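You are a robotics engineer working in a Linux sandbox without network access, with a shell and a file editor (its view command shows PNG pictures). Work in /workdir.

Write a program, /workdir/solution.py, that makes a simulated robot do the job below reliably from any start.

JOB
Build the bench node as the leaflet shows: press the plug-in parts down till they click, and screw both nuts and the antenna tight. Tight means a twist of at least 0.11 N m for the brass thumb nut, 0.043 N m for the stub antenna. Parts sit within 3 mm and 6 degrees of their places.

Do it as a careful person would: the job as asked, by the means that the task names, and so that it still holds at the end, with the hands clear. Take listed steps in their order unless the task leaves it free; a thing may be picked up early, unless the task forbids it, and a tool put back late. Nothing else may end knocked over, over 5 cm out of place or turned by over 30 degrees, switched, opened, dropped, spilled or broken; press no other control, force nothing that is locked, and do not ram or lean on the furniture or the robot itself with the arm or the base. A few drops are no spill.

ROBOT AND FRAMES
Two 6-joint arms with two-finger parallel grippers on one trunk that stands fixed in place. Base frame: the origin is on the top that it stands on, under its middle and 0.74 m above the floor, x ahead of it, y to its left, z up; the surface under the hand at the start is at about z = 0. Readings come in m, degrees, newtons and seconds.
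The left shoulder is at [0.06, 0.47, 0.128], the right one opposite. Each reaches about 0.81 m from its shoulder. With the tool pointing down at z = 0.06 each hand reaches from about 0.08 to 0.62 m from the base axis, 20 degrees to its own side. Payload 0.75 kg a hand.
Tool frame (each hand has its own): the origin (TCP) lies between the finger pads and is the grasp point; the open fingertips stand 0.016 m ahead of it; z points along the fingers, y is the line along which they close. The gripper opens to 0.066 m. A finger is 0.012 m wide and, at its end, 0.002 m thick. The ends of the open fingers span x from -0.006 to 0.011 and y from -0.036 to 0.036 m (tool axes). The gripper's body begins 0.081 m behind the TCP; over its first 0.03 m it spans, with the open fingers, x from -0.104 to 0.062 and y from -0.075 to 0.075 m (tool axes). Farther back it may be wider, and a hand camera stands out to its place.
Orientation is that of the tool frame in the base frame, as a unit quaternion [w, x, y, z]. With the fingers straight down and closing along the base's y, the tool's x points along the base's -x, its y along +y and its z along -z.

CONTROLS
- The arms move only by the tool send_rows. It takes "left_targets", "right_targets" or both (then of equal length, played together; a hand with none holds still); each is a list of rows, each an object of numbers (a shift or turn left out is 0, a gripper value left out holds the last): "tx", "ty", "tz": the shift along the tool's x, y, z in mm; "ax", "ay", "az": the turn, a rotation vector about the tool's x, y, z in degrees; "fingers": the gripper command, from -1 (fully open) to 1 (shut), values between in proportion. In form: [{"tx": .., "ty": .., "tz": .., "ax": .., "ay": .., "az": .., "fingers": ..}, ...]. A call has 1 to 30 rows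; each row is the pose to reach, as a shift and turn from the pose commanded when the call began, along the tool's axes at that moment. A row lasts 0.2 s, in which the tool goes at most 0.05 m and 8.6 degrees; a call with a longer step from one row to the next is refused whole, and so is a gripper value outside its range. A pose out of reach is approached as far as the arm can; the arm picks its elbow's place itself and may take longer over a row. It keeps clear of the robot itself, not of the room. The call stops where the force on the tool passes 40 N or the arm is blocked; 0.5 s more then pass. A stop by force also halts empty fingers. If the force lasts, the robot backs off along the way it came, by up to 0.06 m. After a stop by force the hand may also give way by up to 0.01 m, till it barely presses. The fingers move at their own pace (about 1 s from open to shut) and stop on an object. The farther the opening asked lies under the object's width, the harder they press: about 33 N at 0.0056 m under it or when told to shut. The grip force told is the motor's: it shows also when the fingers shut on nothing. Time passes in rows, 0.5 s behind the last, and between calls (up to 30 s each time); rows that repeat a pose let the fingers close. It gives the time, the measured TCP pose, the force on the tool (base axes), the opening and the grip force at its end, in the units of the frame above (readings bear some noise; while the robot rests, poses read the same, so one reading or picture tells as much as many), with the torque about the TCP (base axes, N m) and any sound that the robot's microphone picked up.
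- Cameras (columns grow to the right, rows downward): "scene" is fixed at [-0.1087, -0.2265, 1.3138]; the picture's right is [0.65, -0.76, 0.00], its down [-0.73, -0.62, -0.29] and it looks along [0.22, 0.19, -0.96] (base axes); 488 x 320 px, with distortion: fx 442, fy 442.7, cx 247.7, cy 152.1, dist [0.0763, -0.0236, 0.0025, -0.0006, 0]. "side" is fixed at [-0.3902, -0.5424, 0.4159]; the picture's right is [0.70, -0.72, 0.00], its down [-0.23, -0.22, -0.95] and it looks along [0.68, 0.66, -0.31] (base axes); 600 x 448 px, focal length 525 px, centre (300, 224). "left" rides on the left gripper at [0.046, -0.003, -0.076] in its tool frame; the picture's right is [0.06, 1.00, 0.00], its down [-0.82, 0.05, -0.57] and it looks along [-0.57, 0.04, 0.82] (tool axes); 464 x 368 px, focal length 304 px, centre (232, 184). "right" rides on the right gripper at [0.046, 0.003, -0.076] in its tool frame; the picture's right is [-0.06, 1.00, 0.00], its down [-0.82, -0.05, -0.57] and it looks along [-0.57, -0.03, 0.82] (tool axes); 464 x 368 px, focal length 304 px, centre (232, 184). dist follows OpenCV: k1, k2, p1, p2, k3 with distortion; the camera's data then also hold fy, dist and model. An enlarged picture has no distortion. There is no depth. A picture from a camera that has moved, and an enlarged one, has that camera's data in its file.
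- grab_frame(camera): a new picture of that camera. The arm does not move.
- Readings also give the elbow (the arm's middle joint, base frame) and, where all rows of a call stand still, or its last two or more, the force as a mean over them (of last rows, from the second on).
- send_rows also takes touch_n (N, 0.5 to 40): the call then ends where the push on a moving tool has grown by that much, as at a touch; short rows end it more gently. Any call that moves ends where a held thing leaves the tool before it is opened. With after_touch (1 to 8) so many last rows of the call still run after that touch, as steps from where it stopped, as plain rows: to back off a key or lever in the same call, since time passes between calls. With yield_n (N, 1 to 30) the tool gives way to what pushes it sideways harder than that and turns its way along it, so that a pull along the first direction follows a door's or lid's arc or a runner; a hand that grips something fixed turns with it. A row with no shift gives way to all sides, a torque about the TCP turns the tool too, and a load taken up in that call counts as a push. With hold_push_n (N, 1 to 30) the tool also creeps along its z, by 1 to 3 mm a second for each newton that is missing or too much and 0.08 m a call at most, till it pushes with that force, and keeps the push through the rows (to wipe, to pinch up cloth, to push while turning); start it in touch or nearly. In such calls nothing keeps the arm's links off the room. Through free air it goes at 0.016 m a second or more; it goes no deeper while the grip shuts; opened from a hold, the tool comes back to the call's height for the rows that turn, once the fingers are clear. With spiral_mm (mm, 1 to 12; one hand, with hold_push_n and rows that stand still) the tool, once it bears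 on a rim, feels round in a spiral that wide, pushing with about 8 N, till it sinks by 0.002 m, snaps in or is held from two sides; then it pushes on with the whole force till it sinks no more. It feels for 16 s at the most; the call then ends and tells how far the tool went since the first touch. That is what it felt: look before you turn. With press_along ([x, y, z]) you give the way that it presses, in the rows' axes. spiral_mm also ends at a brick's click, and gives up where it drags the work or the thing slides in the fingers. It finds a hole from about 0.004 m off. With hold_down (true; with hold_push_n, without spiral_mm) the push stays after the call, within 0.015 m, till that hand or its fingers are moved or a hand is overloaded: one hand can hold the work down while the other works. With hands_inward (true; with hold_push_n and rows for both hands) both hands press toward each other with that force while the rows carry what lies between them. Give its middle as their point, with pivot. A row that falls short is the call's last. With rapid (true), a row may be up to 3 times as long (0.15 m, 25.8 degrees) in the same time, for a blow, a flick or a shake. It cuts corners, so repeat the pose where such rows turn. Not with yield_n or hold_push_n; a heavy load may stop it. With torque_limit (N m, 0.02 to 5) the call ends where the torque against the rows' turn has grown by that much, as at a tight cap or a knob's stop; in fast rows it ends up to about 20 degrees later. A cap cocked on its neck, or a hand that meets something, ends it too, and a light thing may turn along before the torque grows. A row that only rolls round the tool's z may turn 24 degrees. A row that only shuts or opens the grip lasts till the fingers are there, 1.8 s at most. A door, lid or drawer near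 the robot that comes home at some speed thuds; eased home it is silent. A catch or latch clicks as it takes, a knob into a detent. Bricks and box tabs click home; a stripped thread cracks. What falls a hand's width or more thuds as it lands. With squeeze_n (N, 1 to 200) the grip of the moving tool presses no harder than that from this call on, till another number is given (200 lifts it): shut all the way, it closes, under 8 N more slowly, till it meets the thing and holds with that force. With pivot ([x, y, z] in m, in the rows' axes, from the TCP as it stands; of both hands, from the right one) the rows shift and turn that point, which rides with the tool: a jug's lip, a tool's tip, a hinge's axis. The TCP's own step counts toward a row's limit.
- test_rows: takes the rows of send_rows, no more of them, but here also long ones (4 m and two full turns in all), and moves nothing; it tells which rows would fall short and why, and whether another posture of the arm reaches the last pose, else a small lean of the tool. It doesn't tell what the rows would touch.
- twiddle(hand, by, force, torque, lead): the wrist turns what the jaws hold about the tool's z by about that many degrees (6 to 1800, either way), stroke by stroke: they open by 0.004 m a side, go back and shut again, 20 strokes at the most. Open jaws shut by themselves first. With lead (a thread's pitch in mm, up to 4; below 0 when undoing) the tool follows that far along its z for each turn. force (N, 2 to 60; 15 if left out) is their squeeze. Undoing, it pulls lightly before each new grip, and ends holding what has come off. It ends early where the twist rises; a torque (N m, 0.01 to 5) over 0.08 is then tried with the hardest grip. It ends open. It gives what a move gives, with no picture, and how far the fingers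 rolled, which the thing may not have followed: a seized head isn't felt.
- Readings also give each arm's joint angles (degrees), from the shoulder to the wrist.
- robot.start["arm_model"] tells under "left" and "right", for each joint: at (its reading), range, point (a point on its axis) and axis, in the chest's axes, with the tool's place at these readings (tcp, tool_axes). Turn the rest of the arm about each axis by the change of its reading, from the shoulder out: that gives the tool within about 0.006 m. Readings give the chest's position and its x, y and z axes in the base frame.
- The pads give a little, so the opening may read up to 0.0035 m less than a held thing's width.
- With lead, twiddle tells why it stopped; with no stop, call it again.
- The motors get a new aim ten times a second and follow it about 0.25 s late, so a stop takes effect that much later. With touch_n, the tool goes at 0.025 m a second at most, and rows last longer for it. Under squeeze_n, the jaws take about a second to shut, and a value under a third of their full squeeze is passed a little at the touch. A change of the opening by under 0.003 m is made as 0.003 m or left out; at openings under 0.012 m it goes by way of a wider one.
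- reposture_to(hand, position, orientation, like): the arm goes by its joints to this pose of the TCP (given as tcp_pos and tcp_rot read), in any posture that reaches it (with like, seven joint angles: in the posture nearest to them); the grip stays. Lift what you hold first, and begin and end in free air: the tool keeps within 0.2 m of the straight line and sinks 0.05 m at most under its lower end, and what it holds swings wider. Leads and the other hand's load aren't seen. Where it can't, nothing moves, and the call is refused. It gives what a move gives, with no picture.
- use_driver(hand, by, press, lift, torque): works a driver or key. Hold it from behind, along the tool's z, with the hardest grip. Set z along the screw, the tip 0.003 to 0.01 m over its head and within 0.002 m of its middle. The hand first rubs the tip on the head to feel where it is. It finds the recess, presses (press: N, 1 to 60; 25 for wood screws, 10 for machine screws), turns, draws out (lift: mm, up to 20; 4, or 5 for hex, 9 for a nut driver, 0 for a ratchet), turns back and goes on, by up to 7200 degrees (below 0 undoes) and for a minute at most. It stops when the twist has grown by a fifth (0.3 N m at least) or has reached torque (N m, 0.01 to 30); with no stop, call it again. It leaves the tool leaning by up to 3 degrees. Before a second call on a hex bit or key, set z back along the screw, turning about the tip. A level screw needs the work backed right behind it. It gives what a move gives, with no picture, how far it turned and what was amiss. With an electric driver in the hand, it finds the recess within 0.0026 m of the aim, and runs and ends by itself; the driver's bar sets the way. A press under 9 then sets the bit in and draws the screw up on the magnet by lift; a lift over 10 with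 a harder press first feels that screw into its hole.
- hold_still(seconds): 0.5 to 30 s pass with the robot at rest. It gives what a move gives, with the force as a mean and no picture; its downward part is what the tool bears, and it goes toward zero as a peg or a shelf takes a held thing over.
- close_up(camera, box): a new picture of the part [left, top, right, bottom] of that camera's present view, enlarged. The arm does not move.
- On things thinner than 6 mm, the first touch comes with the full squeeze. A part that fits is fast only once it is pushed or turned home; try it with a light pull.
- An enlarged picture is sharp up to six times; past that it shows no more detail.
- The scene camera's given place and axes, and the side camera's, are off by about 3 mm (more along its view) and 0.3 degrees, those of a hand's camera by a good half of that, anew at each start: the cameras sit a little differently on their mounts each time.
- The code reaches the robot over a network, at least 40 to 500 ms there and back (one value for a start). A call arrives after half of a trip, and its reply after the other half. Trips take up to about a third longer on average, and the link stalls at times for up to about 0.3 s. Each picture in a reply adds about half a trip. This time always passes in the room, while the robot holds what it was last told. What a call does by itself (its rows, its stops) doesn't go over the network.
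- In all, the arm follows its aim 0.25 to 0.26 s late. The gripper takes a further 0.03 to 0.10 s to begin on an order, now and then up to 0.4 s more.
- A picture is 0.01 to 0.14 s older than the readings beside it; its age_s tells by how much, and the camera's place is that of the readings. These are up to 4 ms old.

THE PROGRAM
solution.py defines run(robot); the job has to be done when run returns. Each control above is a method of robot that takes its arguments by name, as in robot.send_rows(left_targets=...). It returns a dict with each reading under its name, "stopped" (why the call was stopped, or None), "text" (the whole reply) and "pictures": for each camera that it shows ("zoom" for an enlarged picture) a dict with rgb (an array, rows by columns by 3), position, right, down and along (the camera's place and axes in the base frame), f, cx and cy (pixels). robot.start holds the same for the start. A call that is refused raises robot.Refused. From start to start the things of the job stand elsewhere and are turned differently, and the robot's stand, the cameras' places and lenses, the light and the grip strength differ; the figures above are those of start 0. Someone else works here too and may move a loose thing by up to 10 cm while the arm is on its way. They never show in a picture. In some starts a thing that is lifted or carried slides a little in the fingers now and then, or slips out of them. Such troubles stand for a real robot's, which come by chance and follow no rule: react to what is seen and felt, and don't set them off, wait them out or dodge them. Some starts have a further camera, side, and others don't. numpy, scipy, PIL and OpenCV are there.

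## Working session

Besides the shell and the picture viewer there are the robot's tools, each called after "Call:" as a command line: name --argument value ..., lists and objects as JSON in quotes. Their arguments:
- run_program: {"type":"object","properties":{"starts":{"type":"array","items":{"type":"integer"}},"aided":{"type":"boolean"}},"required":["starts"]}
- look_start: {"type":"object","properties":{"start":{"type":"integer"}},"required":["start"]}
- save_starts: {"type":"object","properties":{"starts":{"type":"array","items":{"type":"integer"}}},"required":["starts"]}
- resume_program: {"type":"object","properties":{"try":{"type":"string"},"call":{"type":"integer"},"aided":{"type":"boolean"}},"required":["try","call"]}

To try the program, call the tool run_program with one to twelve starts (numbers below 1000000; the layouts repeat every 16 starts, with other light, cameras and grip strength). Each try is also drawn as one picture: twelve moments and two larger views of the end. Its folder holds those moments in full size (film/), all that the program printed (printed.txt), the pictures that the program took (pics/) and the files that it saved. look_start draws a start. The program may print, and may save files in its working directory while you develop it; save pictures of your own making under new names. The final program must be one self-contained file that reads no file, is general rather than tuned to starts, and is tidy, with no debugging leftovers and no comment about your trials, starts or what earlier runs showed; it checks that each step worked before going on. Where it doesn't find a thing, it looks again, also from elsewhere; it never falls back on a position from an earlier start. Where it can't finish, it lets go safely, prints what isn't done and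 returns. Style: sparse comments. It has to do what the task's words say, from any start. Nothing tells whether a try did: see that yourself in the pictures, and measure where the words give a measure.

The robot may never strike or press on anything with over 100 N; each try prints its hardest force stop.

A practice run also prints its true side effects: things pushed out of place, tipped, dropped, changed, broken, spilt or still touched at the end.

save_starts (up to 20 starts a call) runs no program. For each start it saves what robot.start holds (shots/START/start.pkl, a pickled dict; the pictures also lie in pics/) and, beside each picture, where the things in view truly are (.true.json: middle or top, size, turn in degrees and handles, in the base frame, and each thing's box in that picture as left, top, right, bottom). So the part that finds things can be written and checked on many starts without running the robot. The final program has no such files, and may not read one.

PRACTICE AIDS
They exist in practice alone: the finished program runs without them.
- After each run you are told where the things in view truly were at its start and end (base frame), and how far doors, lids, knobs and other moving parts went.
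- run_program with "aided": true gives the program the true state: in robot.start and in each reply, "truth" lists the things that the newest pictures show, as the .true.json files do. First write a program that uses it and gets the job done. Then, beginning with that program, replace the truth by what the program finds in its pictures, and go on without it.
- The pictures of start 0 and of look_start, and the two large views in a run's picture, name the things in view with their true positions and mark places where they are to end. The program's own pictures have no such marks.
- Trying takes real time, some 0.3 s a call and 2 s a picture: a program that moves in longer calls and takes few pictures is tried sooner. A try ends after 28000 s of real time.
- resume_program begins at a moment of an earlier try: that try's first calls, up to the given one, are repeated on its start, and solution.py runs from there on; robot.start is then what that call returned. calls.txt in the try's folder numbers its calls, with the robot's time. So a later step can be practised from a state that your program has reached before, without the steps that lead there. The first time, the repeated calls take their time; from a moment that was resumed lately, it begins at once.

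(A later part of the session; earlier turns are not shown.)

```bash
cd /workdir && cat src/i_bench.py src/j_fitting.py
```

```text
# ---------------------------------------------------------------- the bench

CELLS = np.array([(x, y, 0.0) for x in range(30, 481, 25) for y in range(-470, 341, 25)])


def outlooks(arm, relief):
    """Poses high over the bench, and which of its cells each of them shows well."""
    view = View(arm.camera, arm.eye, arm.bench, finger_solids(WIDEST))
    free = cv2.erode(view.free(), np.ones((35, 35)), borderValue=0) > 0
    found = [viewpoints(arm, relief, np.array([x, y * SIDE[arm.side], 0.0]), np.array([360.0]))
             for x in (140, 260, 380) for y in (-60, 80, 220, 360)]
    poses = np.concatenate([poses[unit(sights)[:, 2] < -0.9] for poses, sights in found]).astype(np.float32)
    at = np.clip(view.project((CELLS - poses[:, None, :3, 3]) @ poses[:, :3, :3]), 0, view.size - 1).astype(int)
    rays = CELLS - (poses @ arm.eye)[:, None, :3, 3]
    return poses.astype(float), free[at[..., 1], at[..., 0]] & (norm(rays, axis=2) < np.minimum(-1.27 * rays[..., 2], 470))


class Bench:
    """What is known of the things, and the moving and looking that keeps it true."""

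    def __init__(self, robot):
        self.arms = [Arm(robot, "right"), Arm(robot, "left")]
        self.ground, self.working, self.looks = np.maximum(FIXTURES, 60), None, 0
        self.things = [Thing(kind) for kind in (COMPUTER, REST, CONTROLLER, CHASSIS, PEGS, REST, RADIO, GREEN, ORANGE,
                                                NUT, NUT, FAN, COOLER, ANTENNA, SPACER, SPACER)]
        self.chassis = self.the(CHASSIS)
        self.chassis.seated = True

    def the(self, kind):
        return next(thing for thing in self.things if thing.kind is kind)

    def standing(self, *but):
        but = [*but, *(arm.load for arm in self.arms)]
        return [thing for thing in self.things if thing.T is not None and thing not in but
                and not (self.chassis if thing.seated else thing).missing]

    def relief(self, *but):
        lost = any(thing.missing for thing in self.things)
        return Relief(np.maximum(self.ground, 60 * lost), self.standing(*but))

    def node(self, *but):
        """The chassis and what is on it, as one kind."""
        but = [*but, *(arm.load for arm in self.arms)]
        parts = [thing for thing in self.things if thing.seated and thing not in but]
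        return Kind("node", "metal", moved(solids_of(parts), inv(self.chassis.T)))

    def round_about(self, thing):
        """Solids that may hide parts of the thing."""
        return solids_of(t for t in self.standing(thing) if norm(t.middle - thing.middle) < t.kind.radius + thing.kind.radius + 15)

    def place(self, thing, T):
        """Set a thing's pose; the node moves as one."""
        for other in self.things:
            if thing is self.chassis and other.seated and other is not thing:
                other.T = T @ np.linalg.inv(thing.T) @ other.T
        thing.T = T

    def park(self, arm):
        home = pose(rot(Z * -20 * SIDE[arm.side]) @ DOWN, (300, 440 * SIDE[arm.side], 200))
        arm.follow(route(arm, self.relief(), home, WIDEST), None if arm.load else WIDEST)

    def travel(self, arm, T):
        if self.working is not arm:
            self.park(self.arms[self.arms[0] is arm])
            self.working = arm
        arm.follow(route(arm, self.relief(), T, arm.width if arm.load else WIDEST), None if arm.load else WIDEST)

    def sweep(self, wanted):
        """Views from above, each of the most that is wanted and still unseen."""
        relief, wanted = self.relief(), wanted * (Relief.at(FIXTURES, CELLS) == 0)
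        choices = [(arm, *outlooks(arm, relief)) for arm in self.arms if not arm.load]
        for _ in range(12):
            gains = [shown @ wanted * ((1 if arm is self.working else 0.6) - np.abs(arm.joints(poses) - arm.q).max(1) / 1000)
                     for arm, poses, shown in choices]
            a = np.argmax([gain.max() for gain in gains])
            (arm, poses, shown), n = choices[a], gains[a].argmax()
            if shown[n] @ wanted < 1.5:
                return
            self.travel(arm, poses[n])
            note("sweep", arm.side, shown[n] @ wanted, wanted.sum())  #D
            wanted = wanted * ~shown[n]
            yield arm.panorama()

    def spot_board(self, level):
        """Find the computer board roughly, before the arms are calibrated."""
        for view in self.sweep(0.3 + np.exp(-(norm(CELLS - CENTRE, axis=1) / 200) ** 2)):
            for found in sightings([view], COMPUTER, [], 2, True)[:1]:
                show(view, COMPUTER, found, "spot")  #D
                if found.score > 0.9:
                    return COMPUTER.resting(rot(Z * heading(found.T[:3, 0])), *apply(found.T, COMPUTER.middle)[:2], level)
        raise Trouble("the computer board is nowhere in sight")

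    def calibrate(self, level):
        """Learn the joints' offsets and the cameras' places from looks at the computer board; tells whether they agree."""
        board, seen, centre, misfit = self.the(COMPUTER), [], shift(*COMPUTER.middle), np.inf
        board.T = self.spot_board(level)
        for arm in self.arms:
            visited, eyed = [], False
            poses, sights = viewpoints(arm, self.relief(), board.middle, np.array([230, 330, 440]))
            q = arm.joints(poses)
            for n in range(10 if len(poses) else 0):
                novelty = np.min([norm((q - v) * (1.5, 2, 1.5, 1, 1.3, 0.5), axis=1) for v in visited], 0) if n else 0
                self.travel(arm, poses[(novelty - 0.15 * np.abs(q - arm.q).max(1) - 80 * unit(sights)[:, 2]).argmax()])
                visited.append(arm.q)
                eyed = eyed or calibrate_eye(arm, 0.84 - 0.06 * n)
                count = sum(s[0] is arm for s in seen)
                view = arm.look(board.hull(), 45 if count < 2 else 14)
                found = search(view, COMPUTER, [board.T @ turn(Z * a) for a in ((-8, 0, 8) if count < 2 else (0,))],
                               50 if count < 2 else 15, ASKEW)
                found = refine([view], COMPUTER, found.T, 1.5, ASKEW)
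                show(view, COMPUTER, found, "cal")  #D
                if eyed and found.support > 0.55:
                    seen.append((arm, arm.q, inv(view.T) @ found.T @ centre, found.spread))
                    middle, misfit = adjust_offsets(self.arms, seen, board.T @ centre)
                    board.T = middle @ inv(centre)
                    if count == 5:
                        break
                    poses, sights = viewpoints(arm, self.relief(), board.middle, np.array([230, 330, 440]))
                    q = arm.joints(poses)
        return len(seen) > 8 and misfit < 13

    def survey(self):
        """Find all things, and take whatever else lies on the bench for an obstacle."""
        board = self.the(COMPUTER)
        if board.T[2, 3] > REST_TOP:
            self.the(REST).T = REST.resting(board.T[:3, :3], *apply(board.T, -5 * X)[:2])
        views = list(self.sweep(np.ones(len(CELLS))))
        for thing in self.things:
            if thing.T is None:
                found = sightings(views, thing.kind, self.standing(), askew=thing.kind is CONTROLLER)[:1]
                thing.T = found[0].T if found and found[0].score > 0.7 else None
                note("found", thing.kind.name, *(found and (found[0].score, thing.T is None or thing.middle)))  #D
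        self.ground = np.maximum(FIXTURES, clutter(views, self.standing()))
        show_ground(self)  #D

    def inspect(self, thing, kind, known, place, enough):
        """Look close up at a place, each time from another side; tells whether the thing is there."""
        self.looks += 1
        relief, bearing = self.relief(), rot(Z * 137 * self.looks) @ rot(X * 20) @ -Z
        choices = [best_viewpoint(arm, relief, place, 170 + 1.5 * kind.radius, bearing) for arm in self.arms if not arm.load]
        _, arm, T = min(choices, key=lambda choice: choice[0] + 2 * (choice[1] is not self.working))
        if T is None:
            return False
        self.travel(arm, T)
        view = arm.look(place[None], 1.2 * kind.radius + 20)
        found = recognise(view, kind, place, 16, known, thing is not self.chassis)
        show(view, kind, found, "inspect", (), thing.T)  #D
        if found.score > enough and found.support > 0.58:
            self.place(thing, found.T)
            thing.sure, thing.missing = True, False
        return thing.sure

    def find(self, thing):
        """Look for a thing where it was, then round there, then all over the bench."""
        whole = thing is self.chassis and thing.T is not None
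        kind = self.node() if whole else thing.kind
        known = [other for other in self.standing(thing) if not (whole and other.seated)]
        last = CENTRE if thing.T is None else apply(thing.T, kind.middle)
        if thing.T is not None and any(self.inspect(thing, kind, known, last, enough) for enough in (1.15, 1.05)):
            return
        thing.missing = True
        for radius, enough in ((150, 1.1), (1000, 1.0), (1000, 0.8)):
            views = list(self.sweep(1.0 * (norm((CELLS - last)[:, :2], axis=1) < radius)))
            for found in sightings(views, kind, known, askew=thing is not self.chassis)[:3]:
                note("sighted", kind.name, found.score, apply(found.T, kind.middle))  #D
                if found.score > 0.5 and self.inspect(thing, kind, known, apply(found.T, kind.middle), enough):
                    return
        raise Trouble("the " + thing.kind.name + " is nowhere in sight")

    def check(self, arm, thing, doubt):
        """Correct a loose thing's pose from a new picture; tells whether that shows it there."""
        view, others = arm.look(thing.hull(), doubt + 3), self.round_about(thing)
        found = locate(view, thing.kind, thing.T, doubt, ON_BENCH, others, thing.T)
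        if found.support < 0.7:
            other = locate(view, thing.kind, found.T, 3, (6, 6, 4, 4, 4, 8), others, thing.T)
            found = other if other.support > found.support + 0.06 else found
        if found.support > 0.6 and found.length > 15:
            self.place(thing, found.T)
        return found.support > 0.6

    def check_node(self, arm, doubt, but=None):
        """The same for the node as a whole, which stands level on the bench."""
        T, node = self.chassis.T, self.node(but)
        view = arm.look(np.r_[self.chassis.hull(), but.hull()] if but else self.chassis.hull(), doubt + 3)
        level = pose(rot(Z * heading(T[:3, 0])), (*T[:2, 3], 0))
        keep_node(self, view)  #D
        found = locate(view, node, T, doubt, (doubt, doubt, 0.8, 0.3, 0.3, doubt / 2), but.solids() if but else (), level)
        if found.support > 0.58 and found.length > 60:
            self.place(self.chassis, found.T)
        return found.support > 0.58 and found.length > 60

    def check_hold(self, arm):
        """Correct where the load sits in the fingers, which let it slide along the pads and turn between them."""
        kind, tool = arm.load.kind, arm.pose
        view = arm.look(apply(tool @ arm.hold, kind.hull), 6)
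        view.blockers = view.blockers[:4]

        def tried(slide, doubt):
            return refine([view], kind, tool @ slide @ arm.hold, doubt, (doubt, 0.3, doubt * 0.6, 0.7, 2 * doubt, 0.7), axes=tool)

        found = tried(np.eye(4), 1.2)
        if found.support < 0.72:
            other = max((tried(shift(*PAD + (x, 0, z)) @ turn(Y * a) @ shift(*-PAD), 2.2)
                         for a in (0, -9, 9) for z in (0, 4) for x in (0, -4, 4)), key=lambda f: f.support)
            found = other if other.support > found.support + 0.11 else found
        show(view, kind, found, "hold", (), tool @ arm.hold, tool)  #D
        if found.support > 0.5:
            arm.hold = inv(tool) @ found.T
        arm.load.T = tool @ arm.hold
        return found.support > 0.5


# ---------------------------------------------------------------- fitting a part

TIPS, ROLL = np.array([3.5, 0.0, 16.0]), 170.0
SPOTS = np.stack(np.meshgrid(*[np.arange(-3, 3.1, 0.25)] * 2), -1)


class Fitting:
    """A part's way from over its seat to being fast in it."""

    def __init__(self, bench, arm, step, thing, tool):
        self.bench, self.arm, self.step, self.thing = bench, arm, step, thing
        self.turned, self.clicks = inv(self.seat) @ tool @ arm.hold, arm.clicks
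        self.belief = (1 + norm(SPOTS, axis=2) ** 2) ** -2.5

    @property
    def clicked(self):
        return self.arm.clicks > self.clicks

    @property
    def seat(self):
        return self.bench.the(self.step.base).T @ self.step.seat

    @property
    def foot(self):
        """Where the part first meets its seat, in the tool's frame."""
        return apply(self.arm.hold @ inv(self.turned), self.step.foot)

    @property
    def offset(self):
        return apply(inv(self.seat) @ self.arm.pose, self.foot) - self.step.foot

    def part(self, height, aside=(0, 0)):
        return self.seat @ shift(*aside, height) @ self.turned

    def tool(self, height, aside=(0, 0)):
        return self.part(height, aside) @ inv(self.arm.hold)

    def look(self, doubt):
        """A board hides the node, which was looked at before taking it."""
        self.bench.check_hold(self.arm)
        return self.step.kind in BOARDS or self.bench.check_node(self.arm, doubt)

    def approach(self):
        arm, bench, depth = self.arm, self.bench, self.step.depth
        if self.step.kind not in BOARDS:
            eye, load = pose(self.tool(0)[:3, :3]) @ arm.eye, apply(arm.hold, self.thing.kind.hull)
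            ray = eye[:3, :3] @ unit(np.array([0, -0.36, 1]))
            ways = np.array([pose(self.tool(0)[:3, :3], apply(self.seat, Z * depth) - ray * distance - eye[:3, 3])
                             for distance in (135, 150, 125, 170, 190)] + [self.tool(depth + 25)])
            good = (arm.room(ways) > 0) & (bench.relief().clearance(ways, arm.width, load) > 4)
            bench.travel(arm, ways[good.argmax() if good.any() else -1])
            if not self.look(8) and not bench.check_node(arm, 20):
                bench.chassis.sure = False
                raise Trouble("the node is not where it was")
        bench.travel(arm, self.tool(depth + 20))
        if self.step.kind in BOARDS:
            self.look(0)
        arm.move(self.tool(depth + 6), 6)
        self.look(2.5)

    def peck(self, enough):
        """Touch down lightly where the opening is likeliest; tells whether the part sinks in by enough."""
        arm, depth = self.arm, self.step.depth
        aside = SPOTS.reshape(-1, 2)[cv2.GaussianBlur(self.belief, (0, 0), 2.5).argmax()]
        arm.poise(self.tool(depth, aside), self.foot, 0.4)
        note("hover", aside, self.offset - Z * depth, rotvec(arm.pose @ inv(self.tool(0))), arm.force)  #D
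        for _ in range(3):
            arm.dip(min(self.offset[2] - depth + 3.3, 4.5), self.foot)
            note("dip", self.offset - Z * depth, arm.force)  #D
            if self.offset[2] < depth - self.step.give / 2 - 0.7:
                break
        self.look(2.5)
        note("dipped", self.offset - Z * depth, arm.force)  #D
        self.belief *= np.where(norm(SPOTS - self.offset[:2], axis=2) < 0.9, 0.2, 1)
        return self.offset[2] < depth - enough and norm(self.offset[:2]) < (4 if self.step.kind in BOARDS else 2.5)

    def press(self, point, forces):
        """Press harder and harder till it clicks, or the hand slips aside."""
        start = apply(self.arm.pose, point)
        for force in forces:
            if not self.clicked and norm((apply(self.arm.pose, point) - start)[:2]) < 3:
                self.arm.push(force, point)
                note("push", force, self.offset, self.arm.force)  #D
        self.arm.push(0, point)

    def lower(self):
        """Bring a part that has entered down to its seat; tells whether it went in."""
        arm, step = self.arm, self.step
        start = self.offset[2]
        for height in np.linspace(start, max(step.drop, 2.5), int(start / 12) + 2)[1:] if start > 7 else ():
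            arm.move(self.tool(height), 3, free=False)
            note("down", height, self.offset, arm.force)  #D
            if self.offset[2] > height + 3:
                break
        if step.forces:
            arm.dip(min(self.offset[2], 3) + 1.5, self.foot)
            note("lowered", self.offset, arm.force)  #D
            point = apply(arm.hold, (-15, 0, 0)) if step.kind in BOARDS else self.foot
            self.press(point, step.forces[:2])
            if step.forces[2:] and not self.clicked and self.offset[2] < step.depth - 1.2:
                self.press(point, step.forces[2:])
        return self.clicked or self.offset[2] < step.depth - 2.2

    def regrip(self, height):
        """Turn the open hand back and take the part anew, as low as the board allows."""
        arm, bench, thing = self.arm, self.bench, self.thing
        arm.roll(-ROLL - arm.aim[5], int((arm.aim[5] + ROLL) / 23) + 2)
        thing.T = self.part(height)
        bench.check_node(arm, 4, thing)
        point = apply(self.seat, thing.kind.grips[0].point + Z * max(height - 2.5, -1))
        goal = pose(swing(arm.pose[:3, 2], -self.seat[:3, 2]) @ arm.pose[:3, :3], point) @ shift(*-AXLE)
        miss = arm.miss(goal, AXLE)
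        note("regrip", height, miss)  #D
        if norm(miss[:2]) > 1.2 or not -4 < miss[2] < 1.5:
            arm.poise(goal, AXLE, 0.6, 6)
        arm.settle(goal, AXLE)
        arm.fingers(0)
        note("  miss", arm.miss(goal, AXLE), arm.width)  #D
        if abs(arm.width + 1.5 - thing.kind.grips[0].width) > 3:
            raise Trouble("the fingers missed the " + thing.kind.name)
        arm.load, arm.hold = thing, inv(arm.pose) @ self.part(height)

    def screw(self):
        """Quick strokes till the twist rises, then a slow one that has to meet more than the twist asked for."""
        arm, step, snug = self.arm, self.step, False
        for _ in range(18):
            pace = 2.5 if snug else np.interp(step.twist, (0.04, 0.1), (8, 12))
            arm.push(12 if snug else 7, self.foot)
            span = min(ROLL - arm.aim[5], 30 * pace)
            resisted = arm.roll(span, int(span / pace - 0.01) + 1, torque_limit=step.twist * (1.45 if snug else 0.55))
            height, drag = self.offset[2], self.seat[:3, :3] @ (self.offset * (1, 1, 0))
            note("stroke", "snug" if snug else "", "resisted", resisted, arm.q[5], self.offset, arm.width)  #D
            if snug and resisted and height < step.home:
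                self.thing.fast = True
                return
            if snug and resisted:
                raise Trouble("the " + self.thing.kind.name + " is tight but seems high")
            arm.push(0, self.foot)
            arm.let_go(3)
            self.bench.place(self.bench.chassis, shift(*drag) @ self.bench.chassis.T)
            snug = resisted
            self.regrip(max(height, 0))
        raise Trouble("the " + self.thing.kind.name + " doesn't get tight")

    def tamp(self):
        """Press on the part with the shut fingertips."""
        arm, top = self.arm, apply(self.thing.T @ inv(self.turned), self.step.top)
        tool = pose(swing(arm.pose[:3, 2], -Z) @ arm.pose[:3, :3], top) @ shift(*-TIPS)
        arm.move(shift(z=12) @ tool, opening=0)
        arm.poise(shift(z=2) @ tool, TIPS, 1.0, 5)
        arm.dip(2 - arm.miss(tool, TIPS)[2], TIPS)
        try:
            self.press(TIPS, (15, 23, 29, 34, 39) if self.step.forces is CLICK else self.step.forces)
        except Trouble as trouble:
            print(trouble)
        self.leave()

    def leave(self):
        if self.arm.load:
            self.arm.let_go(2)
        self.thing.T = self.part(0)
        self.arm.move(self.arm.pose @ shift(z=-BACK), 8)
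        self.arm.fingers(WIDEST)

    def height(self):
        """How high over its seat the part is seen. If it isn't seen there, it counts as loose again."""
        bench, thing = self.bench, self.thing
        slack = 0.5 if bench.check_node(self.arm, 5, thing) else 2.0
        view, others = self.arm.look(thing.hull(), 4 + self.step.depth / 2), bench.round_about(thing)
        found = max((refine([view], thing.kind, self.part(z), 1.5, (slack, slack, 2, 1.5, 1.5, 1.5), others)
                     for z in np.arange(0, self.step.depth + 1, 2.5)), key=lambda f: f.support)
        show(view, thing.kind, found, "height", others, self.part(0), self.seat)  #D
        place = apply(inv(self.seat) @ found.T @ inv(self.turned), self.step.foot) - self.step.foot
        if found.support < 0.6 or norm(place[:2]) > 3:
            thing.seated = thing.sure = False
            raise Trouble("the " + thing.kind.name + " is not on its seat")
        thing.T = self.part(max(place[2], 0))
        return place[2]

    def insert(self):
        """Bring the held part to its seat and home."""
        arm, thing = self.arm, self.thing
        self.approach()
        for n in range(8):
            thing.seated = self.peck(max(0.4 - 0.3 * n, -0.3) if self.step.forces is CLICK else self.step.give / 2)
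            thing.seated = thing.seated and bool(self.step.twist or self.lower())
            if thing.seated:
                break
            arm.dip(self.offset[2] - self.step.depth - 4.5, self.foot, free=True)
        else:
            raise Trouble("the " + thing.kind.name + " found no way into its seat")
        if self.step.twist:
            self.screw()
        self.leave()
        self.finish()

    def finish(self):
        """From over a seated part: see whether it is home, and if not, make it so."""
        arm, step, thing = self.arm, self.step, self.thing
        if not (thing.fast or self.clicked):
            height = self.height()
            if step.twist:
                arm.hold = inv(arm.pose @ shift(z=BACK)) @ self.part(0)
                arm.move(self.tool(max(height, 0) + 4), 6, thing.kind.grips[0].width + 7)
                self.regrip(max(height, 0))
                self.screw()
                self.leave()
            elif step.forces is CLICK or height > step.home:
                if step.forces:
                    self.tamp()
                if not self.clicked and self.height() > step.home:
                    thing.seated = thing.sure = False
                    raise Trouble("the " + thing.kind.name + " doesn't go home")
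        thing.T, thing.fast = self.part(0), True
```

```bash
cd /workdir && cat src/k_job.py; cat dev/debug.py
```

```text
# ---------------------------------------------------------------- the job

class Job(Bench):
    def confirm(self, thing, seen):
        if not seen:
            thing.sure = False
            raise Trouble("the " + thing.kind.name + " is not where it was")

    def pick(self, arm, thing, grip, tool):
        G = inv(thing.T) @ tool
        self.travel(arm, tool @ shift(z=-BACK))
        self.confirm(thing, self.check(arm, thing, 12))
        relief = self.relief(thing)
        opening = next((w for w in np.minimum(grip.width + np.array([20, 13]), grip.widest)
                        if relief.over(relief.near, thing.T @ G, finger_points(w + 2)) > 0.5), grip.width + 2 * PLAY)
        arm.move(thing.T @ G @ shift(z=-16), opening=opening)
        self.check(arm, thing, 2)
        thing.origin, thing.sure = thing.T, False
        arm.move(shift(z=4) @ thing.T @ G, 6)
        arm.poise(thing.T @ G, PAD, 0.7, 7)
        arm.settle(thing.T @ G, PAD)
        note("pick miss", arm.miss(thing.T @ G), "force", arm.force)  #D
        if arm.miss(thing.T @ G)[2] < -3:
            raise Trouble("the fingers can't get down round the " + thing.kind.name)
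        arm.fingers(0)
        note("gripped", thing.kind.name, arm.width, grip.width, arm.reply[arm.side + "_gripper_force"], "force", arm.force, "moved", arm.miss(thing.T @ G))  #D
        if abs(arm.width + 1.5 - grip.width) > 4:
            raise Trouble("the fingers missed the " + thing.kind.name)
        hold, point = inv(arm.pose) @ thing.T, apply(G @ inv(grip.G), grip.point)
        R = swing(hold[:3, :3] @ G[:3, 1], Y) @ hold[:3, :3]
        arm.load, arm.hold = thing, pose(R, apply(hold, point) * (1, 0, 1) - R @ point)
        arm.move(shift(z=LIFT) @ arm.pose, 8)
        self.check_hold(arm)

    def put(self, arm, poses, extra=0.0):
        """Put the load down in the best of the given poses."""
        thing = arm.load
        costs, tools = grip_costs(arm, self.relief(), thing.kind, [arm.grip], poses, slack=2.0)
        costs = costs + np.reshape(extra, (-1, 1, 1))
        if not np.isfinite(costs.min()):
            raise Trouble("the " + thing.kind.name + " can't be put down there")
        goal = tools.reshape(-1, 4, 4)[costs.argmin()] @ arm.hold
        self.travel(arm, shift(z=LIFT) @ goal @ inv(arm.hold))
        self.check_hold(arm)
        tool = goal @ inv(arm.hold)
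        arm.move(shift(z=6) @ tool, free=False)
        for _ in range(6):
            height = -arm.miss(tool)[2]
            arm.dip(min(max(height, 0) + 1.5, 5))
            note("put", arm.miss(tool), arm.force)  #D
            if height + arm.miss(tool)[2] < 0.5 * min(max(height, 0) + 1.5, 5):
                break
        arm.let_go(PLAY)
        thing.T = shift(*-arm.miss(tool)[:2]) @ goal
        arm.move(arm.pose @ shift(z=-BACK), 8)
        arm.fingers(WIDEST)
        thing.sure = self.check(arm, thing, 8)

    def recover(self):
        """Bring the hands clear and put back what they hold."""
        for arm in self.arms:
            thing = arm.load
            if thing:
                arm.fingers(0)
                if arm.width < 1:
                    arm.load, thing.T = None, thing.kind.resting(np.eye(3), *apply(arm.pose, PAD)[:2])
                    thing.missing = not thing.seated
                elif thing.seated and thing is not self.chassis:
                    arm.let_go(2)
            if self.relief().clearance(arm.pose, arm.width) < 25:
                ways = [shift(z=LIFT) @ arm.pose, arm.pose @ shift(z=-BACK)][::1 if arm.load else -1]
                if not arm.load:
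                    arm.fingers(min(arm.width + 6, WIDEST))
                arm.move(max(ways, key=lambda T: min(arm.room(T), 0)), 8)
            if arm.load:
                self.check_hold(arm)
                poses, extra = stages(self.relief(), thing.kind)
                self.put(arm, [thing.origin, *poses], [0, *extra + 2])

    def shift_chassis(self, shunned):
        """Move the chassis to where the arms can work on it."""
        relief = self.relief(self.chassis)
        poses, extra = sites(self.arms, relief, self.chassis)
        leave = np.array([(grip_costs(arm, relief, CHASSIS, CHASSIS.grips, poses)[0][..., 0] + 3 * extra[:, None]).min(0)
                          for arm in self.arms])
        arm, grip, tool, stage = plan_carry(self.arms, relief, self.chassis, leave - leave.min(), shunned)
        shunned.append((arm, tool))
        self.pick(arm, self.chassis, grip, tool)
        self.put(arm, *(([stage], 0) if stage is not None else (poses, 3 * extra)))
        shunned.pop()

    def seat_costs(self, arm, step, relief, grips, slack=0.0):
        goal = self.the(step.base).T @ step.seat
        costs, tools = grip_costs(arm, relief, step.kind, grips, [shift(z=step.drop) @ goal], step.depth + 25, 4.0, 2.0, slack)
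        tools = shift(z=-step.drop) @ tools
        if step.twist:
            costs += np.abs(arm.joints(tools)[..., 5] + 150) / 200
            costs[lean_of(tools) > 4] = np.inf
        return costs[0], tools[0]

    def carry(self, step, thing, shunned):
        """Take the part to its seat or to a stage on the way there."""
        relief = self.relief(thing)
        ends = [self.seat_costs(arm, step, relief, step.kind.grips) for arm in self.arms]
        thing.sure = False
        arm, grip, tool, stage = plan_carry(self.arms, relief, thing, np.array([costs.min(1) for costs, _ in ends]), shunned)
        if stage is None and step.kind in BOARDS:
            costs, tools = (table[step.kind.grips.index(grip)] for table in ends[self.arms.index(arm)])
            for height, doubt in ((60, 10), (12, 6)):
                T = shift(z=step.depth + height) @ tools[costs.argmin()]
                if arm.room(T) > 0:
                    self.travel(arm, T)
                    self.confirm(self.chassis, self.check_node(arm, doubt))
        shunned.append((arm, tool))
        self.pick(arm, thing, grip, tool)
        if stage is None:
            costs, tools = self.seat_costs(arm, step, self.relief(), [arm.grip], 2.2)
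            if not np.isfinite(costs.min()):
                raise Trouble("the " + thing.kind.name + " sits badly in the fingers")
            Fitting(self, arm, step, thing, tools[0, costs.argmin()]).insert()
        else:
            self.put(arm, [stage])
            shunned.pop()

    def return_to(self, step, thing):
        """Go back to a part that is on its seat but not yet home."""
        ends = [self.seat_costs(arm, step, self.relief(thing), step.kind.grips, 1.0) for arm in self.arms]
        a = np.argmin([costs.min() for costs, _ in ends])
        arm, (costs, tools) = self.arms[a], ends[a]
        if not np.isfinite(costs.min()):
            raise Trouble("no hand gets at the " + thing.kind.name)
        g, s = np.unravel_index(costs.argmin(), costs.shape)
        self.travel(arm, tools[g, s] @ shift(z=-BACK))
        self.confirm(self.chassis, self.check_node(arm, 10, thing))
        arm.hold = inv(step.kind.grips[g].G)
        Fitting(self, arm, step, thing, tools[g, s]).finish()

    def advance(self, step, thing, shunned):
        """Do the next thing that this step needs."""
        if not self.chassis.sure:
            self.find(self.chassis)
        elif step is STEPS[0] and not thing.seated and site_costs(self.arms, self.chassis.T[None])[0] > 1.2:
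            self.shift_chassis(shunned)
        elif thing.seated:
            self.return_to(step, thing)
        elif not thing.sure:
            self.find(thing)
            off = apply(inv(self.the(step.base).T @ step.seat) @ thing.T, np.zeros(3))
            thing.seated = bool(step.twist) and norm(off[:2]) < 6 and abs(off[2]) < step.depth + 2 and thing.T[2, 2] > 0.97
        else:
            self.carry(step, thing, shunned)

    def persist(self, action, tries):
        """Repeat an action till it tells that it is done, clearing up after each trouble."""
        tidy = True
        for _ in range(tries):
            try:
                if not tidy:
                    self.recover()
                tidy = True
                if action():
                    return True
            except (Trouble, self.arms[0].robot.Refused) as trouble:
                print(trouble)
                note("TROUBLE", trouble)  #D
                tidy = False
        return False

    def prepare(self):
        for arm in self.arms:
            self.park(arm)
        self.working = None
        any(self.calibrate(level) for level in (REST_TOP, REST_TOP, 0.0, REST_TOP))
        self.survey()
        return True

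    def fit(self, step):
        thing, shunned = next(thing for thing in self.things if thing.kind is step.kind and not thing.fast), []
        return self.persist(lambda: self.advance(step, thing, shunned) or thing.fast, 24)

    def retire(self):
        self.recover()
        for arm in sorted(self.arms, key=lambda arm: arm is not self.working):
            self.park(arm)
        return True


def run(robot):
    job = Job(robot)
    left = list(itertools.dropwhile(job.fit, STEPS)) if job.persist(job.prepare, 3) else STEPS
    job.persist(job.retire, 4)
    print("Not fitted: " + ", ".join(step.kind.name for step in left) if left else "The bench node is built.")
import pickle,time,re,os,traceback
np.set_printoptions(precision=2,suppress=True,linewidth=250)
_LOG=open('log.txt','w'); _N=[0]; _S={'calls':0,'time':0,'truth':{}}
os.makedirs('dbg',exist_ok=True)
def note(*a):
    _LOG.write(f"[{_S['calls']} {_S['time']:.0f}s c{time.process_time():.0f}] "+' '.join(f'{x:.2f}' if isinstance(x,(float,np.floating)) else str(x) for x in a)+'\n'); _LOG.flush()
def sounds(text):
    return ' | '.join(l for l in text.split('\n') if not re.match(r'(time|left_|right_|chest|(left|right) joints allow|stops so far)',l))
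def _save(im,tag):
    _N[0]+=1; cv2.imwrite(f'dbg/{_N[0]:03d}_{tag}.jpg',im,[cv2.IMWRITE_JPEG_QUALITY,88]); return _N[0]
def show(view,kind,found,tag,others=(),before=None,axes=None):
    im=np.ascontiguousarray(view.rgb[...,::-1]).astype(np.uint8)
    for u in view.edges(kind.solids,found.T,others,5)[1]: cv2.circle(im,(int(u[0]*16),int(u[1]*16)),10,(255,0,255),-1,cv2.LINE_AA,4)
    cv2.putText(im,f'{found.support:.2f} {found.score:.2f}',(3,360),0,.5,(0,255,255))
    n=_save(im,tag); extra=()
    if before is not None:
        A=np.eye(3) if axes is None else axes[:3,:3].T
        extra=('d',A@(apply(found.T,kind.middle)-apply(before,kind.middle)),A@rotvec(found.T@inv(before)))
    note(f'#{n}',tag,kind.name,'sup',found.support,'len',int(found.length),*extra)
def snapshot(arm,tag):
    _save(np.ascontiguousarray(arm.snap((100,30,364,240))[0]['rgb'][...,::-1]),tag)
class Proxy:
    def __init__(s,r): s.r=r; s.start=r.start; s.Refused=r.Refused; s.keep(r.start)
    def keep(s,r):
        _S['time']=r.get('time',_S['time'])
        for t in r.get('truth',[]) or []: _S['truth'][(t['name'],tuple(t['centre']))]=t
    def __getattr__(s,n):
        def f(**k):
            r=getattr(s.r,n)(**k); _S['calls']+=1; s.keep(r)
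            if n not in('close_up','grab_frame','test_rows') and sounds(r['text']).strip(): note('  reply',n,sounds(r['text']))
            return r
        return f
ALLKINDS=[k for k in list(globals().values()) if isinstance(k,Kind)]
class _P(pickle.Pickler):
    def persistent_id(s,o):
        if isinstance(o,Kind): return o.name
        if isinstance(o,Proxy): return 'robot'
        if isinstance(o,type) and o.__name__ in('Job','Arm','Thing','Friction'): return 'class '+o.__name__
def checkpoint(job,tag):
    job.arms[0].robot.hold_still(seconds=0.5)
    g=job.ground; job.ground=cv2.imencode('.png',np.clip(g,0,65535).astype(np.uint16))[1]
    with open(f'state_{tag}.pkl','wb') as f: _P(f).dump((job,_S['calls']))
    job.ground=g; note('checkpoint',tag,'call',_S['calls'])
def restore(robot,path):
    px=Proxy(robot)
    class U(pickle.Unpickler):
        def persistent_load(s,i):
            return px if i=='robot' else globals()[i[6:]] if i.startswith('class ') else next(k for k in ALLKINDS if k.name==i)
    job,_S['calls']=U(open(path,'rb')).load(); job.ground=cv2.imdecode(job.ground,-1).astype(np.float32); return job
_TR=open('trace.txt','w')
def trace(arm,start,goal,way):
    _TR.write(f"{_S['calls']} {arm.side[0]} q {arm.q.round()} d {goal-start} way {np.round(way).astype(int)} err {arm.q-goal} mm {(arm.pose@shift(*PAD)-arm.pose_at(goal)@shift(*PAD))[:3,3]} st {arm.friction.state[6:]}\n"); _TR.flush()
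os.makedirs('nodes',exist_ok=True)
def keep_node(job,v):
    with open(f'nodes/{_N[0]+1:03d}.pkl','wb') as f: pickle.dump(dict(png=cv2.imencode('.png',v.rgb.astype(np.uint8))[1],f=v.f,cx=v.centre[0]+.5,cy=v.centre[1]+.5,T=v.T,bench=v.bench,blockers=[b.corners for b in v.blockers],things=[(t.kind.name,t.T) for t in job.things if t.seated]),f)
```

```bash
cd /workdir && for s in 0 4 6 7 8 3; do echo "== $s"; grep -E "=====|TROUBLE|CRASH|GAVE UP|ALL DONE" runs/025_start$s/log.txt | cut -c1-130 | head -40; done
```

```text
== 0
[94 208s c131] ===== computer board
[135 294s c140] ===== cooler
[171 368s c144] ===== spacer
[208 431s c147] ===== spacer
[247 507s c149] ===== controller board
[287 592s c153] ===== nut
[401 872s c163] ===== nut
[522 1166s c173] ===== three-pole plug
[579 1282s c176] ===== four-pole plug
[663 1453s c184] ===== radio
[701 1533s c186] ===== fan
[739 1609s c188] ===== antenna
[857 1916s c196] ALL DONE
== 4
[88 194s c129] ===== computer board
[139 311s c133] ===== cooler
[146 335s c135] TROUBLE the cooler is not where it was
[222 513s c157] ===== spacer
[261 590s c160] ===== spacer
[313 691s c164] ===== controller board
[388 866s c169] ===== nut
[488 1134s c175] ===== nut
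[587 1415s c183] ===== three-pole plug
[665 1589s c188] ===== four-pole plug
[758 1797s c194] ===== radio
[792 1870s c197] ===== fan
[826 1944s c200] ===== antenna
[908 2161s c205] ALL DONE
== 6
[90 195s c128] ===== computer board
[132 291s c138] ===== cooler
[167 369s c142] ===== spacer
[235 503s c149] ===== spacer
[280 584s c152] ===== controller board
[304 658s c155] TROUBLE stopped in row 21 (left hand): the held thing left the tool; the commanded pose is now the measured one
[373 812s c175] ===== nut
[491 1094s c184] ===== nut
[505 1126s c185] TROUBLE stopped in row 9 (right hand): the held thing left the tool; the commanded pose is now the measured one
[664 1513s c207] ===== three-pole plug
[728 1645s c211] ===== four-pole plug
[809 1822s c218] ===== radio
[849 1895s c220] ===== fan
[883 1957s c223] ===== antenna
[917 2039s c226] TROUBLE the fingers missed the antenna
[923 2046s c227] TROUBLE the antenna is not on its seat
[1053 2358s c242] ALL DONE
== 7
[94 206s c129] ===== computer board
[159 336s c137] ===== cooler
[196 414s c140] ===== spacer
[239 497s c143] ===== spacer
[282 569s c147] ===== controller board
[321 647s c152] ===== nut
[436 920s c159] ===== nut
[601 1280s c191] ===== three-pole plug
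[682 1444s c197] ===== four-pole plug
[795 1677s c205] ===== radio
[833 1747s c207] ===== fan
[837 1758s c208] TROUBLE the fan is not where it was
[887 1855s c224] ===== antenna
[962 2033s c230] ALL DONE
== 8
[92 166s c124] ===== computer board
[133 257s c133] ===== cooler
[183 356s c139] ===== spacer
[222 429s c143] ===== spacer
[256 484s c145] ===== controller board
[296 573s c148] ===== nut
[390 828s c155] ===== nut
[513 1141s c164] ===== three-pole plug
[591 1292s c170] ===== four-pole plug
[605 1323s c172] TROUBLE the fingers can't get down round the four-pole plug
[696 1510s c180] ===== radio
[736 1581s c182] ===== fan
[772 1651s c185] ===== antenna
[869 1892s c191] ALL DONE
== 3
[91 196s c133] ===== computer board
[154 344s c146] ===== cooler
[210 466s c151] ===== spacer
[279 610s c159] ===== spacer
[320 688s c162] ===== controller board
[361 776s c166] ===== nut
[459 1032s c172] ===== nut
[561 1303s c180] ===== three-pole plug
[617 1420s c186] TROUBLE the node is not where it was
[665 1516s c191] ===== four-pole plug
[732 1659s c196] ===== radio
[767 1730s c198] ===== fan
[898 1996s c207] TROUBLE the fan found no way into its seat
[1030 2270s c217] TROUBLE the fan found no way into its seat
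[1179 2570s c226] TROUBLE the fan found no way into its seat
[1306 2817s c233] TROUBLE the fan found no way into its seat
[1436 3072s c239] TROUBLE the fan found no way into its seat
[1541 3270s c246] TROUBLE the fan found no way into its seat
[1662 3512s c253] TROUBLE the fan found no way into its seat
[2005 4141s c272] GAVE UP fan
```

```bash
cd /workdir && cat dev/load.py dev/reco.py dev/dry2.py dev/ed.py; ls layouts runs | head -120
```

```text
import glob,pickle
exec(''.join(open(f).read() for f in sorted(glob.glob('/workdir/src/*.py'))))
np.set_printoptions(precision=2,suppress=True,linewidth=220)
def note(*a): pass
def show(*a,**k): pass
def plot(series,out,cols=6,size=300):
    ims=[]
    for title,sets,lim in series:
        im=np.full((size,size,3),255,np.uint8); (x0,x1),(y0,y1)=lim
        P=lambda x,y:(int((x-x0)/(x1-x0)*size),int(size-(y-y0)/(y1-y0)*size))
        cv2.line(im,P(x0,0),P(x1,0),(200,200,200)); cv2.line(im,P(0,y0),P(0,y1),(200,200,200)); cv2.rectangle(im,(0,0),(size-1,size-1),0)
        for (xs,ys),c in zip(sets,[(255,0,0),(0,0,255),(0,160,0),(0,0,0)]):
            for x,y in zip(xs,ys): cv2.circle(im,P(x,y),2,c,-1)
        cv2.putText(im,f'{title} {lim}',(3,12),0,.38,0); ims.append(im)
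    while len(ims)%cols: ims.append(ims[0]*0)
    cv2.imwrite(out,np.vstack([np.hstack(ims[i:i+cols]) for i in range(0,len(ims),cols)]))
def gravity(h,q):
    T,P,A=chain(h,q); m=[0,0.8,0.35,0.4,0.2,0.6]
    c=[P[0],(P[1]+P[2])/2,(P[2]+P[3])/2,(P[3]+P[4])/2,(P[4]+P[5])/2,apply(T,(-10,0,-90))]
    return np.array([sum(A[j]@np.cross(c[k]-P[j],-Z*9.81*m[k]) for k in range(j,6)) for j in range(6)])/1000
def state(path):
    ALL=[k for k in list(globals().values()) if isinstance(k,Kind)]
    class U(pickle.Unpickler):
        def persistent_load(s,i):
            return None if i=='robot' else globals()[i[6:]] if i.startswith('class ') else next(k for k in ALL if k.name==i)
    job,n=U(open(path,'rb')).load(); job.ground=fixtures() if job.ground is None else cv2.imdecode(job.ground,-1).astype(np.float32); return job
def keep_node(*a): pass
def show_ground(*a): pass
def view_of(job,path,side=None):
    import json
    j=json.load(open(path+'.json')); rgb=cv2.imread(path+'.png')[...,::-1]
    u,_,vt=np.linalg.svd(np.c_[j['right'],j['down'],j['along']]); C=pose(u@vt,np.array(j['position'])*1000)
    best=[]
    for arm in job.arms:
        s=SIDE[arm.side]; u,_,vt=np.linalg.svd(np.c_[[0.06*s,1,0],[-0.82,0.05*s,-0.57],[-0.57,0.04*s,0.82]])
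        q=solve_joints(arm.side,C@inv(pose(u@vt,(46,-3*s,-76))))
        if arm.side==side: return View(dict(j,rgb=rgb),arm.pose_at(q)@arm.eye,arm.bench,moved(finger_solids(WIDEST),arm.pose_at(q)))
def draw(view,kind,found,text=''):
    im=np.ascontiguousarray(view.rgb[...,::-1]).astype(np.uint8)
    for u in view.edges(kind.solids,found.T,(),5)[1]: cv2.circle(im,(int(u[0]*16),int(u[1]*16)),10,(255,0,255),-1,cv2.LINE_AA,4)
    cv2.putText(im,f'{found.support:.2f} {found.score:.2f} {text}',(3,im.shape[0]-8),0,.5,(0,255,255)); return im
import sys,time
exec(open('/workdir/dev/load.py').read())
exec(open('/workdir/dev/aided.py').read().split('def from_truth')[0])
def load_views(d,tag='cal'):
    vs=[]
    for f in sorted(glob.glob(f'{d}/view_{tag}*.pkl')):
        p=pickle.load(open(f,'rb')); r=p['rgb']; h,w=r.shape[0]//2,r.shape[1]//2
        rgb=stitch([[r[:h,:w],r[:h,w:]],[r[h:,:w],r[h:,w:]]])
        vs.append(View(dict(p,rgb=rgb),p['T'],p['bench'],moved(finger_solids(p['width']),p['tool'])))
    return vs
def truths(d,kind):
    return [true_pose(kind,dict(centre=c,yaw=y,tilt=t)) for n,c,y,t in pickle.load(open(d+'/truth.pkl','rb')) if NAMES.get(n) is kind]
def err(kind,T,ts):
    if not ts: return -1,-1
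    t=min(ts,key=lambda t:norm(apply(t,kind.middle)-apply(T,kind.middle)))
    return norm(apply(t,kind.middle)-apply(T,kind.middle)),min(gap(T@S,t)[1] for S in kind.symmetry)
ORDER=[COMPUTER,CONTROLLER,CHASSIS,PEGS,REST,RADIO,GREEN,ORANGE,NUT,NUT,FAN,COOLER,ANTENNA,SPACER,SPACER]
if __name__=='__main__':
  for d in sys.argv[1:]:
    vs=load_views(d); known=[]; out=[]; t0=time.time()
    for kind in ORDER:
        fs=sightings(vs,kind,known); ts=truths(d,kind)
        es=[err(kind,f.T,ts) for f in fs]
        good=[f.score for f,e in zip(fs,es) if e[0]<22]; bad=[f.score for f,e in zip(fs,es) if e[0]>=22]
        if not fs: out.append(f'{kind.name[:5]} NONE'); continue
        flag='' if es[0][0]<17 and (es[0][1]<15 or kind is NUT) else f'!!{es[0][0]:.0f},{es[0][1]:.0f}'
        out.append(f"{kind.name[:5]} {max(good,default=0):.2f}/{max(bad,default=0):.2f}{flag}")
        known.append(Thing(kind,fs[0].T))
        if kind is COMPUTER: known.append(Thing(REST,REST.resting(rot(Z*heading(fs[0].T[:3,0])),*apply(fs[0].T,(-5,0,0))[:2])))
    print(d[5:],f'{time.time()-t0:.0f}s',' '.join(out),flush=True)
exec(open('/workdir/dev/dry.py').read().split("if __name__")[0])
mode=sys.argv[1]
for arg in sys.argv[2:]:
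    n,seed=map(int,arg.split(':')); job,rng=make(n,seed); out=[]; t0=time.time()
    for step in STEPS:
        thing=next(t for t in job.things if t.kind is step.kind and not t.fast); LOG.clear(); sh=[]
        relief=job.relief(thing); k=thing.kind
        if mode!='none' and not (k is COMPUTER and mode=='move'):
          for _ in range(100):
            if mode=='move':
                at=thing.middle+rot(Z*rng.uniform(0,360))@X*rng.uniform(30,100); R=rot(Z*rng.uniform(-40,40))@thing.T[:3,:3]
            else:
                at=thing.middle+(job.chassis.middle-thing.middle)*rng.uniform(0,1)+rng.normal(0,30,3); R=rot(Z*rng.uniform(0,360))@k.lies[rng.integers(len(k.lies))][0]
            T=k.resting(R,*at[:2]); m=np.zeros(GRID_SIZE,np.float32); paint_on(m,apply(T,k.hull),1)
            if 30<at[0]<470 and (relief.heights*grown(m,8 if mode=='move' else 1)).max()==0: thing.T=T; break
        try:
            for _ in range(8):
                job.advance(step,thing,sh)
                if thing.fast: break
            else: raise Trouble('loops')
            pl=[l for l in LOG if l[0] in('plan','drag')]
            out.append(''.join('D' if l[0]=='drag' else l[2][0].upper() if l[1]=='chassis' else l[2][0] for l in pl))
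        except Trouble as e:
            out.append(f'{step.kind.name[:4]}:FAIL({str(e)[:9]}) at {thing.middle.round()} up {thing.T[2,:3].round(1)}')
            for a in job.arms: a.load=None
            thing.T=job.the(step.base).T@step.seat; thing.seated=thing.fast=True
    print(arg,f'{time.time()-t0:.0f}s',job.chassis.T[:2,3].round(),' '.join(out),flush=True)
def sub(p,a,b,n=1):
    p='/workdir/src/'+p; s=open(p).read(); assert s.count(a)>=1,(p,a); open(p,'w').write(s.replace(a,b) if n==0 else s.replace(a,b,n))
def between(p,a,b,new):
    p='/workdir/src/'+p; s=open(p).read(); i=s.index(a); j=s.index(b,i+1) if b else len(s); open(p,'w').write(s[:i]+new+s[j:])
layouts:
0.pkl
1.pkl
10.pkl
11.pkl
12.pkl
13.pkl
14.pkl
15.pkl
2.pkl
3.pkl
4.pkl
5.pkl
6.pkl
7.pkl
8.pkl
9.pkl

runs:
019_start0
019_start1
019_start10
019_start14
019_start2
019_start3
019_start4
019_start5
019_start6
019_start7
019_start8
019_start9
020_start2
020_start3
020_start6
021_start1
021_start10
021_start11
021_start12
021_start13
021_start14
021_start15
021_start2
021_start3
021_start5
021_start6
021_start8
022_start0
022_start10
022_start13
022_start2
022_start4
022_start6
022_start7
022_start8
022_start9
023_start0
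023_start10
023_start2
023_start4
023_start6
023_start9
024_start0
024_start13
024_start2
024_start4
025_start0
025_start1
025_start10
025_start11
025_start12
025_start13
025_start14
025_start3
025_start4
025_start6
025_start7
025_start8
```

```bash
cd /workdir && for d in runs/02[345]_start*; do [ -f $d/log.txt ] && awk -v d=$d '/=====/{k=$5" "$6} /dipped/&&(k~/nut|antenna/){print d,k,$0} /stroke/&&(k~/nut|antenna/)&&!s[k NR-0]{if(last~/dipped|push/)print "     first stroke",$0} {if($0!~/reply/)last=$0}' $d/log.txt; done | cut -c1-150
```

```text
runs/023_start0 nut  [260 504s c19] dipped [-0.12 -0.37 -2.41] [-0.7 -0.4 10.5]
     first stroke [262 514s c19]   stroke limit 0.06 turned 310.10 stopped False raw 0.019 [ 0.81 -0.43  3.88] 17.40 [-1.3  1.5  5.5]
runs/023_start0 nut  [406 797s c27] dipped [ 0.04 -0.5  -2.22] [-2.   4.9  7.1]
     first stroke [408 811s c27]   stroke limit 0.06 turned 310.38 stopped False raw 0.021 [-4.39 -2.11  3.86] 17.40 [-3.9 -3.2  0.6]
runs/023_start10 nut  [269 518s c19] dipped [ 0.03 -0.22 -1.89] [-2.4 -0.6 -1.6]
     first stroke [271 529s c20]   stroke limit 0.06 turned 315.11 stopped False raw 0.033 [-0.15  1.06  3.42] 19.00 [-0.9 -0.1  1.1]
runs/023_start10 nut  [406 784s c29] dipped [-1.79  0.23 -1.47] [-5.8 -3.7  5.6]
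     first stroke [408 796s c29]   stroke limit 0.06 turned 323.33 stopped False raw 0.032 [-2.53  1.77  4.41] 17.70 [ 0.2 -0.5  5.7]
runs/023_start2 nut  [309 597s c23] dipped [-0.24  0.55 -2.67] [-2.1 -2.9 -2.1]
     first stroke [311 609s c23]   stroke limit 0.06 turned 317.91 stopped False raw 0.070 [ 1.58 -1.18  2.94] 17.70 [-1.5 -3.3  9.3]
runs/023_start2 nut  [431 847s c29] dipped [ 0.35  0.6  -2.8 ] [ 0.4 -1.3  3. ]
     first stroke [433 857s c29]   stroke limit 0.06 turned 320.09 stopped False raw 0.027 [ 3.7  -0.86  3.08] 18.90 [-2.4 -6.7  8.4]
runs/023_start2 antenna  [757 1478s c53] dipped [-1.45 -0.15 -0.3 ] [-0.8 -1.9  5. ]
runs/023_start2 antenna  [763 1489s c53] dipped [-0.12 -0.45 -2.5 ] [-0.9 -1.7  1. ]
     first stroke [765 1502s c53]   stroke limit 0.02 turned 311.59 stopped False raw 0.010 [1.13 0.11 2.09] 10.40 [-1.2 -2.6  4.5]
runs/023_start9 nut  [274 541s c20] dipped [ 0.41  0.1  -2.12] [-2.7  3.7  5.2]
     first stroke [276 554s c20]   stroke limit 0.06 turned 306.79 stopped False raw 0.024 [-0.26  0.47  4.13] 18.90 [ 1.1 -2.5  7. ]
runs/023_start9 nut  [394 802s c26] dipped [-0.02  0.64 -2.07] [ 0.3 -0.7  0.9]
     first stroke [396 812s c26]   stroke limit 0.06 turned 314.21 stopped False raw 0.040 [0.24 0.66 3.94] 18.90 [2.2 3.7 6.5]
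runs/024_start2 nut  [390 717s c85] dipped [-0.27  0.98 -1.25] [-2.9 -6.6  0.4]
     first stroke [392 731s c85] stroke  resisted False 169.40 [ 0.82 -0.04  4.81] 17.70
runs/024_start2 nut  [483 930s c91] dipped [ 0.43  1.01 -1.8 ] [-0.4 -1.7  3.1]
     first stroke [485 939s c91] stroke  resisted False 169.53 [1.24 1.14 3.92] 18.90
runs/024_start2 antenna  [847 1625s c120] dipped [-0.75 -0.43 -2.23] [-1.  -3.  -0.1]
     first stroke [849 1639s c120] stroke  resisted False 91.02 [ 3.2   0.73 -1.47] 10.40
runs/024_start4 nut  [383 771s c84] dipped [ 0.8  -0.99 -0.17] [-3.  -4.5  3. ]
runs/024_start4 nut  [397 796s c85] dipped [-0.95 -0.11 -2.2 ] [-2.9 -7.1  0.5]
     first stroke [399 808s c85] stroke  resisted False 169.42 [-0.65 -0.22  3.73] 17.40
runs/024_start4 nut  [511 1074s c90] dipped [-1.07 -0.19 -1.47] [-0.1 -2.6  6.1]
     first stroke [513 1088s c90] stroke  resisted False 169.30 [-0.52 -0.43  4.53] 17.40
runs/025_start0 nut  [334 683s c157] dipped [-0.5  -0.38 -2.59] [-0.5 -3.7  4.6]
     first stroke [336 696s c157] stroke  resisted False 169.17 [ 0.03 -0.74  3.98] 17.60
runs/025_start0 nut  [453 978s c168] dipped [-0.88 -0.77 -1.63] [-3.5  4.7  1.1]
     first stroke [455 989s c168] stroke  resisted False 169.10 [ 0.02 -0.38  4.4 ] 17.40
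runs/025_start0 antenna  [790 1728s c192] dipped [-0.03  1.08 -3.12] [ 2.  -0.7  2. ]
     first stroke [792 1742s c192] stroke  resisted False 95.99 [0.12 1.72 2.77] 10.40
runs/025_start3 nut  [392 835s c168] dipped [-0.76  0.42 -1.91] [ 0.1 -2.1  2.5]
     first stroke [394 847s c168] stroke  resisted False 169.52 [ 0.33 -0.96  4.45] 18.90
runs/025_start3 nut  [490 1101s c175] dipped [-0.22  0.59 -2.55] [0.4 1.  4.7]
     first stroke [492 1114s c175] stroke  resisted False 169.21 [ 1.13 -1.58  3.47] 17.70
runs/025_start4 nut  [419 928s c171] dipped [-0.95  0.19 -1.04] [-0.2 -1.3 -0.1]
     first stroke [421 940s c171] stroke  resisted False 169.42 [-0.37 -0.07  4.99] 17.40
runs/025_start4 nut  [518 1206s c178] dipped [-0.57  0.33 -1.15] [-0.7 -5.   3.7]
     first stroke [520 1220s c178] stroke  resisted False 169.41 [0.02 0.65 4.75] 17.40
runs/025_start4 antenna  [850 1997s c202] dipped [-0.12 -0.75 -2.94] [-1.9 -4.8 -0.8]
     first stroke [852 2012s c202] stroke  resisted False 104.63 [-0.66  1.03  0.79] 10.40
runs/025_start6 nut  [423 902s c179] dipped [-0.73 -0.41 -2.66] [-2.8 -5.7  1.9]
     first stroke [425 914s c179] stroke  resisted False 169.00 [-0.59  0.82  3.07] 17.70
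runs/025_start6 nut  [587 1301s c202] dipped [-1.11 -0.68 -1.5 ] [-0.5 -3.   2.4]
     first stroke [589 1313s c202] stroke  resisted False 169.63 [-1.26  0.83  4.79] 17.70
runs/025_start6 antenna  [908 2009s c225] dipped [-0.09  1.58 -3.03] [-2.4 -2.1  0.3]
     first stroke [910 2025s c225] stroke  resisted False 109.41 [2.54 1.29 4.1 ] 10.40
runs/025_start6 antenna  [1001 2207s c238] dipped [ 0.3   0.37 -3.6 ] [-0.4  0.7  1.2]
     first stroke [1003 2221s c238] stroke  resisted False 108.81 [0.61 2.68 1.74] 10.10
runs/025_start7 nut  [351 713s c154] dipped [-0.34  0.28 -1.72] [-2.4  8.4 -0.5]
     first stroke [353 724s c154] stroke  resisted False 169.18 [-0.98 -0.15  4.71] 18.90
runs/025_start7 nut  [533 1090s c186] dipped [-1.17  0.32 -1.62] [ 1.5 -1.7  3.6]
     first stroke [535 1102s c186] stroke  resisted False 169.80 [-0.87 -0.48  4.81] 17.40
runs/025_start7 antenna  [916 1902s c227] dipped [ 0.99 -0.1  -4.19] [-0.2 -1.6  0.1]
     first stroke [918 1916s c227] stroke  resisted False 106.00 [ 2.8   3.04 -0.22] 10.50
runs/025_start8 nut  [326 639s c151] dipped [ 0.05  0.16 -1.84] [-2.2 -6.   2.9]
     first stroke [328 653s c151] stroke  resisted False 169.51 [ 0.36 -0.74  4.16] 18.70
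runs/025_start8 nut  [443 942s c159] dipped [ 0.04  0.45 -1.42] [-3.2 -7.7  4.4]
     first stroke [445 955s c159] stroke  resisted False 169.84 [ 0.48 -0.26  4.7 ] 17.60
runs/025_start8 antenna  [803 1714s c187] dipped [ 0.85  0.02 -2.35] [-0.1  0.   0.4]
     first stroke [805 1725s c187] stroke  resisted False 99.12 [2.81 0.27 1.44] 10.60
```

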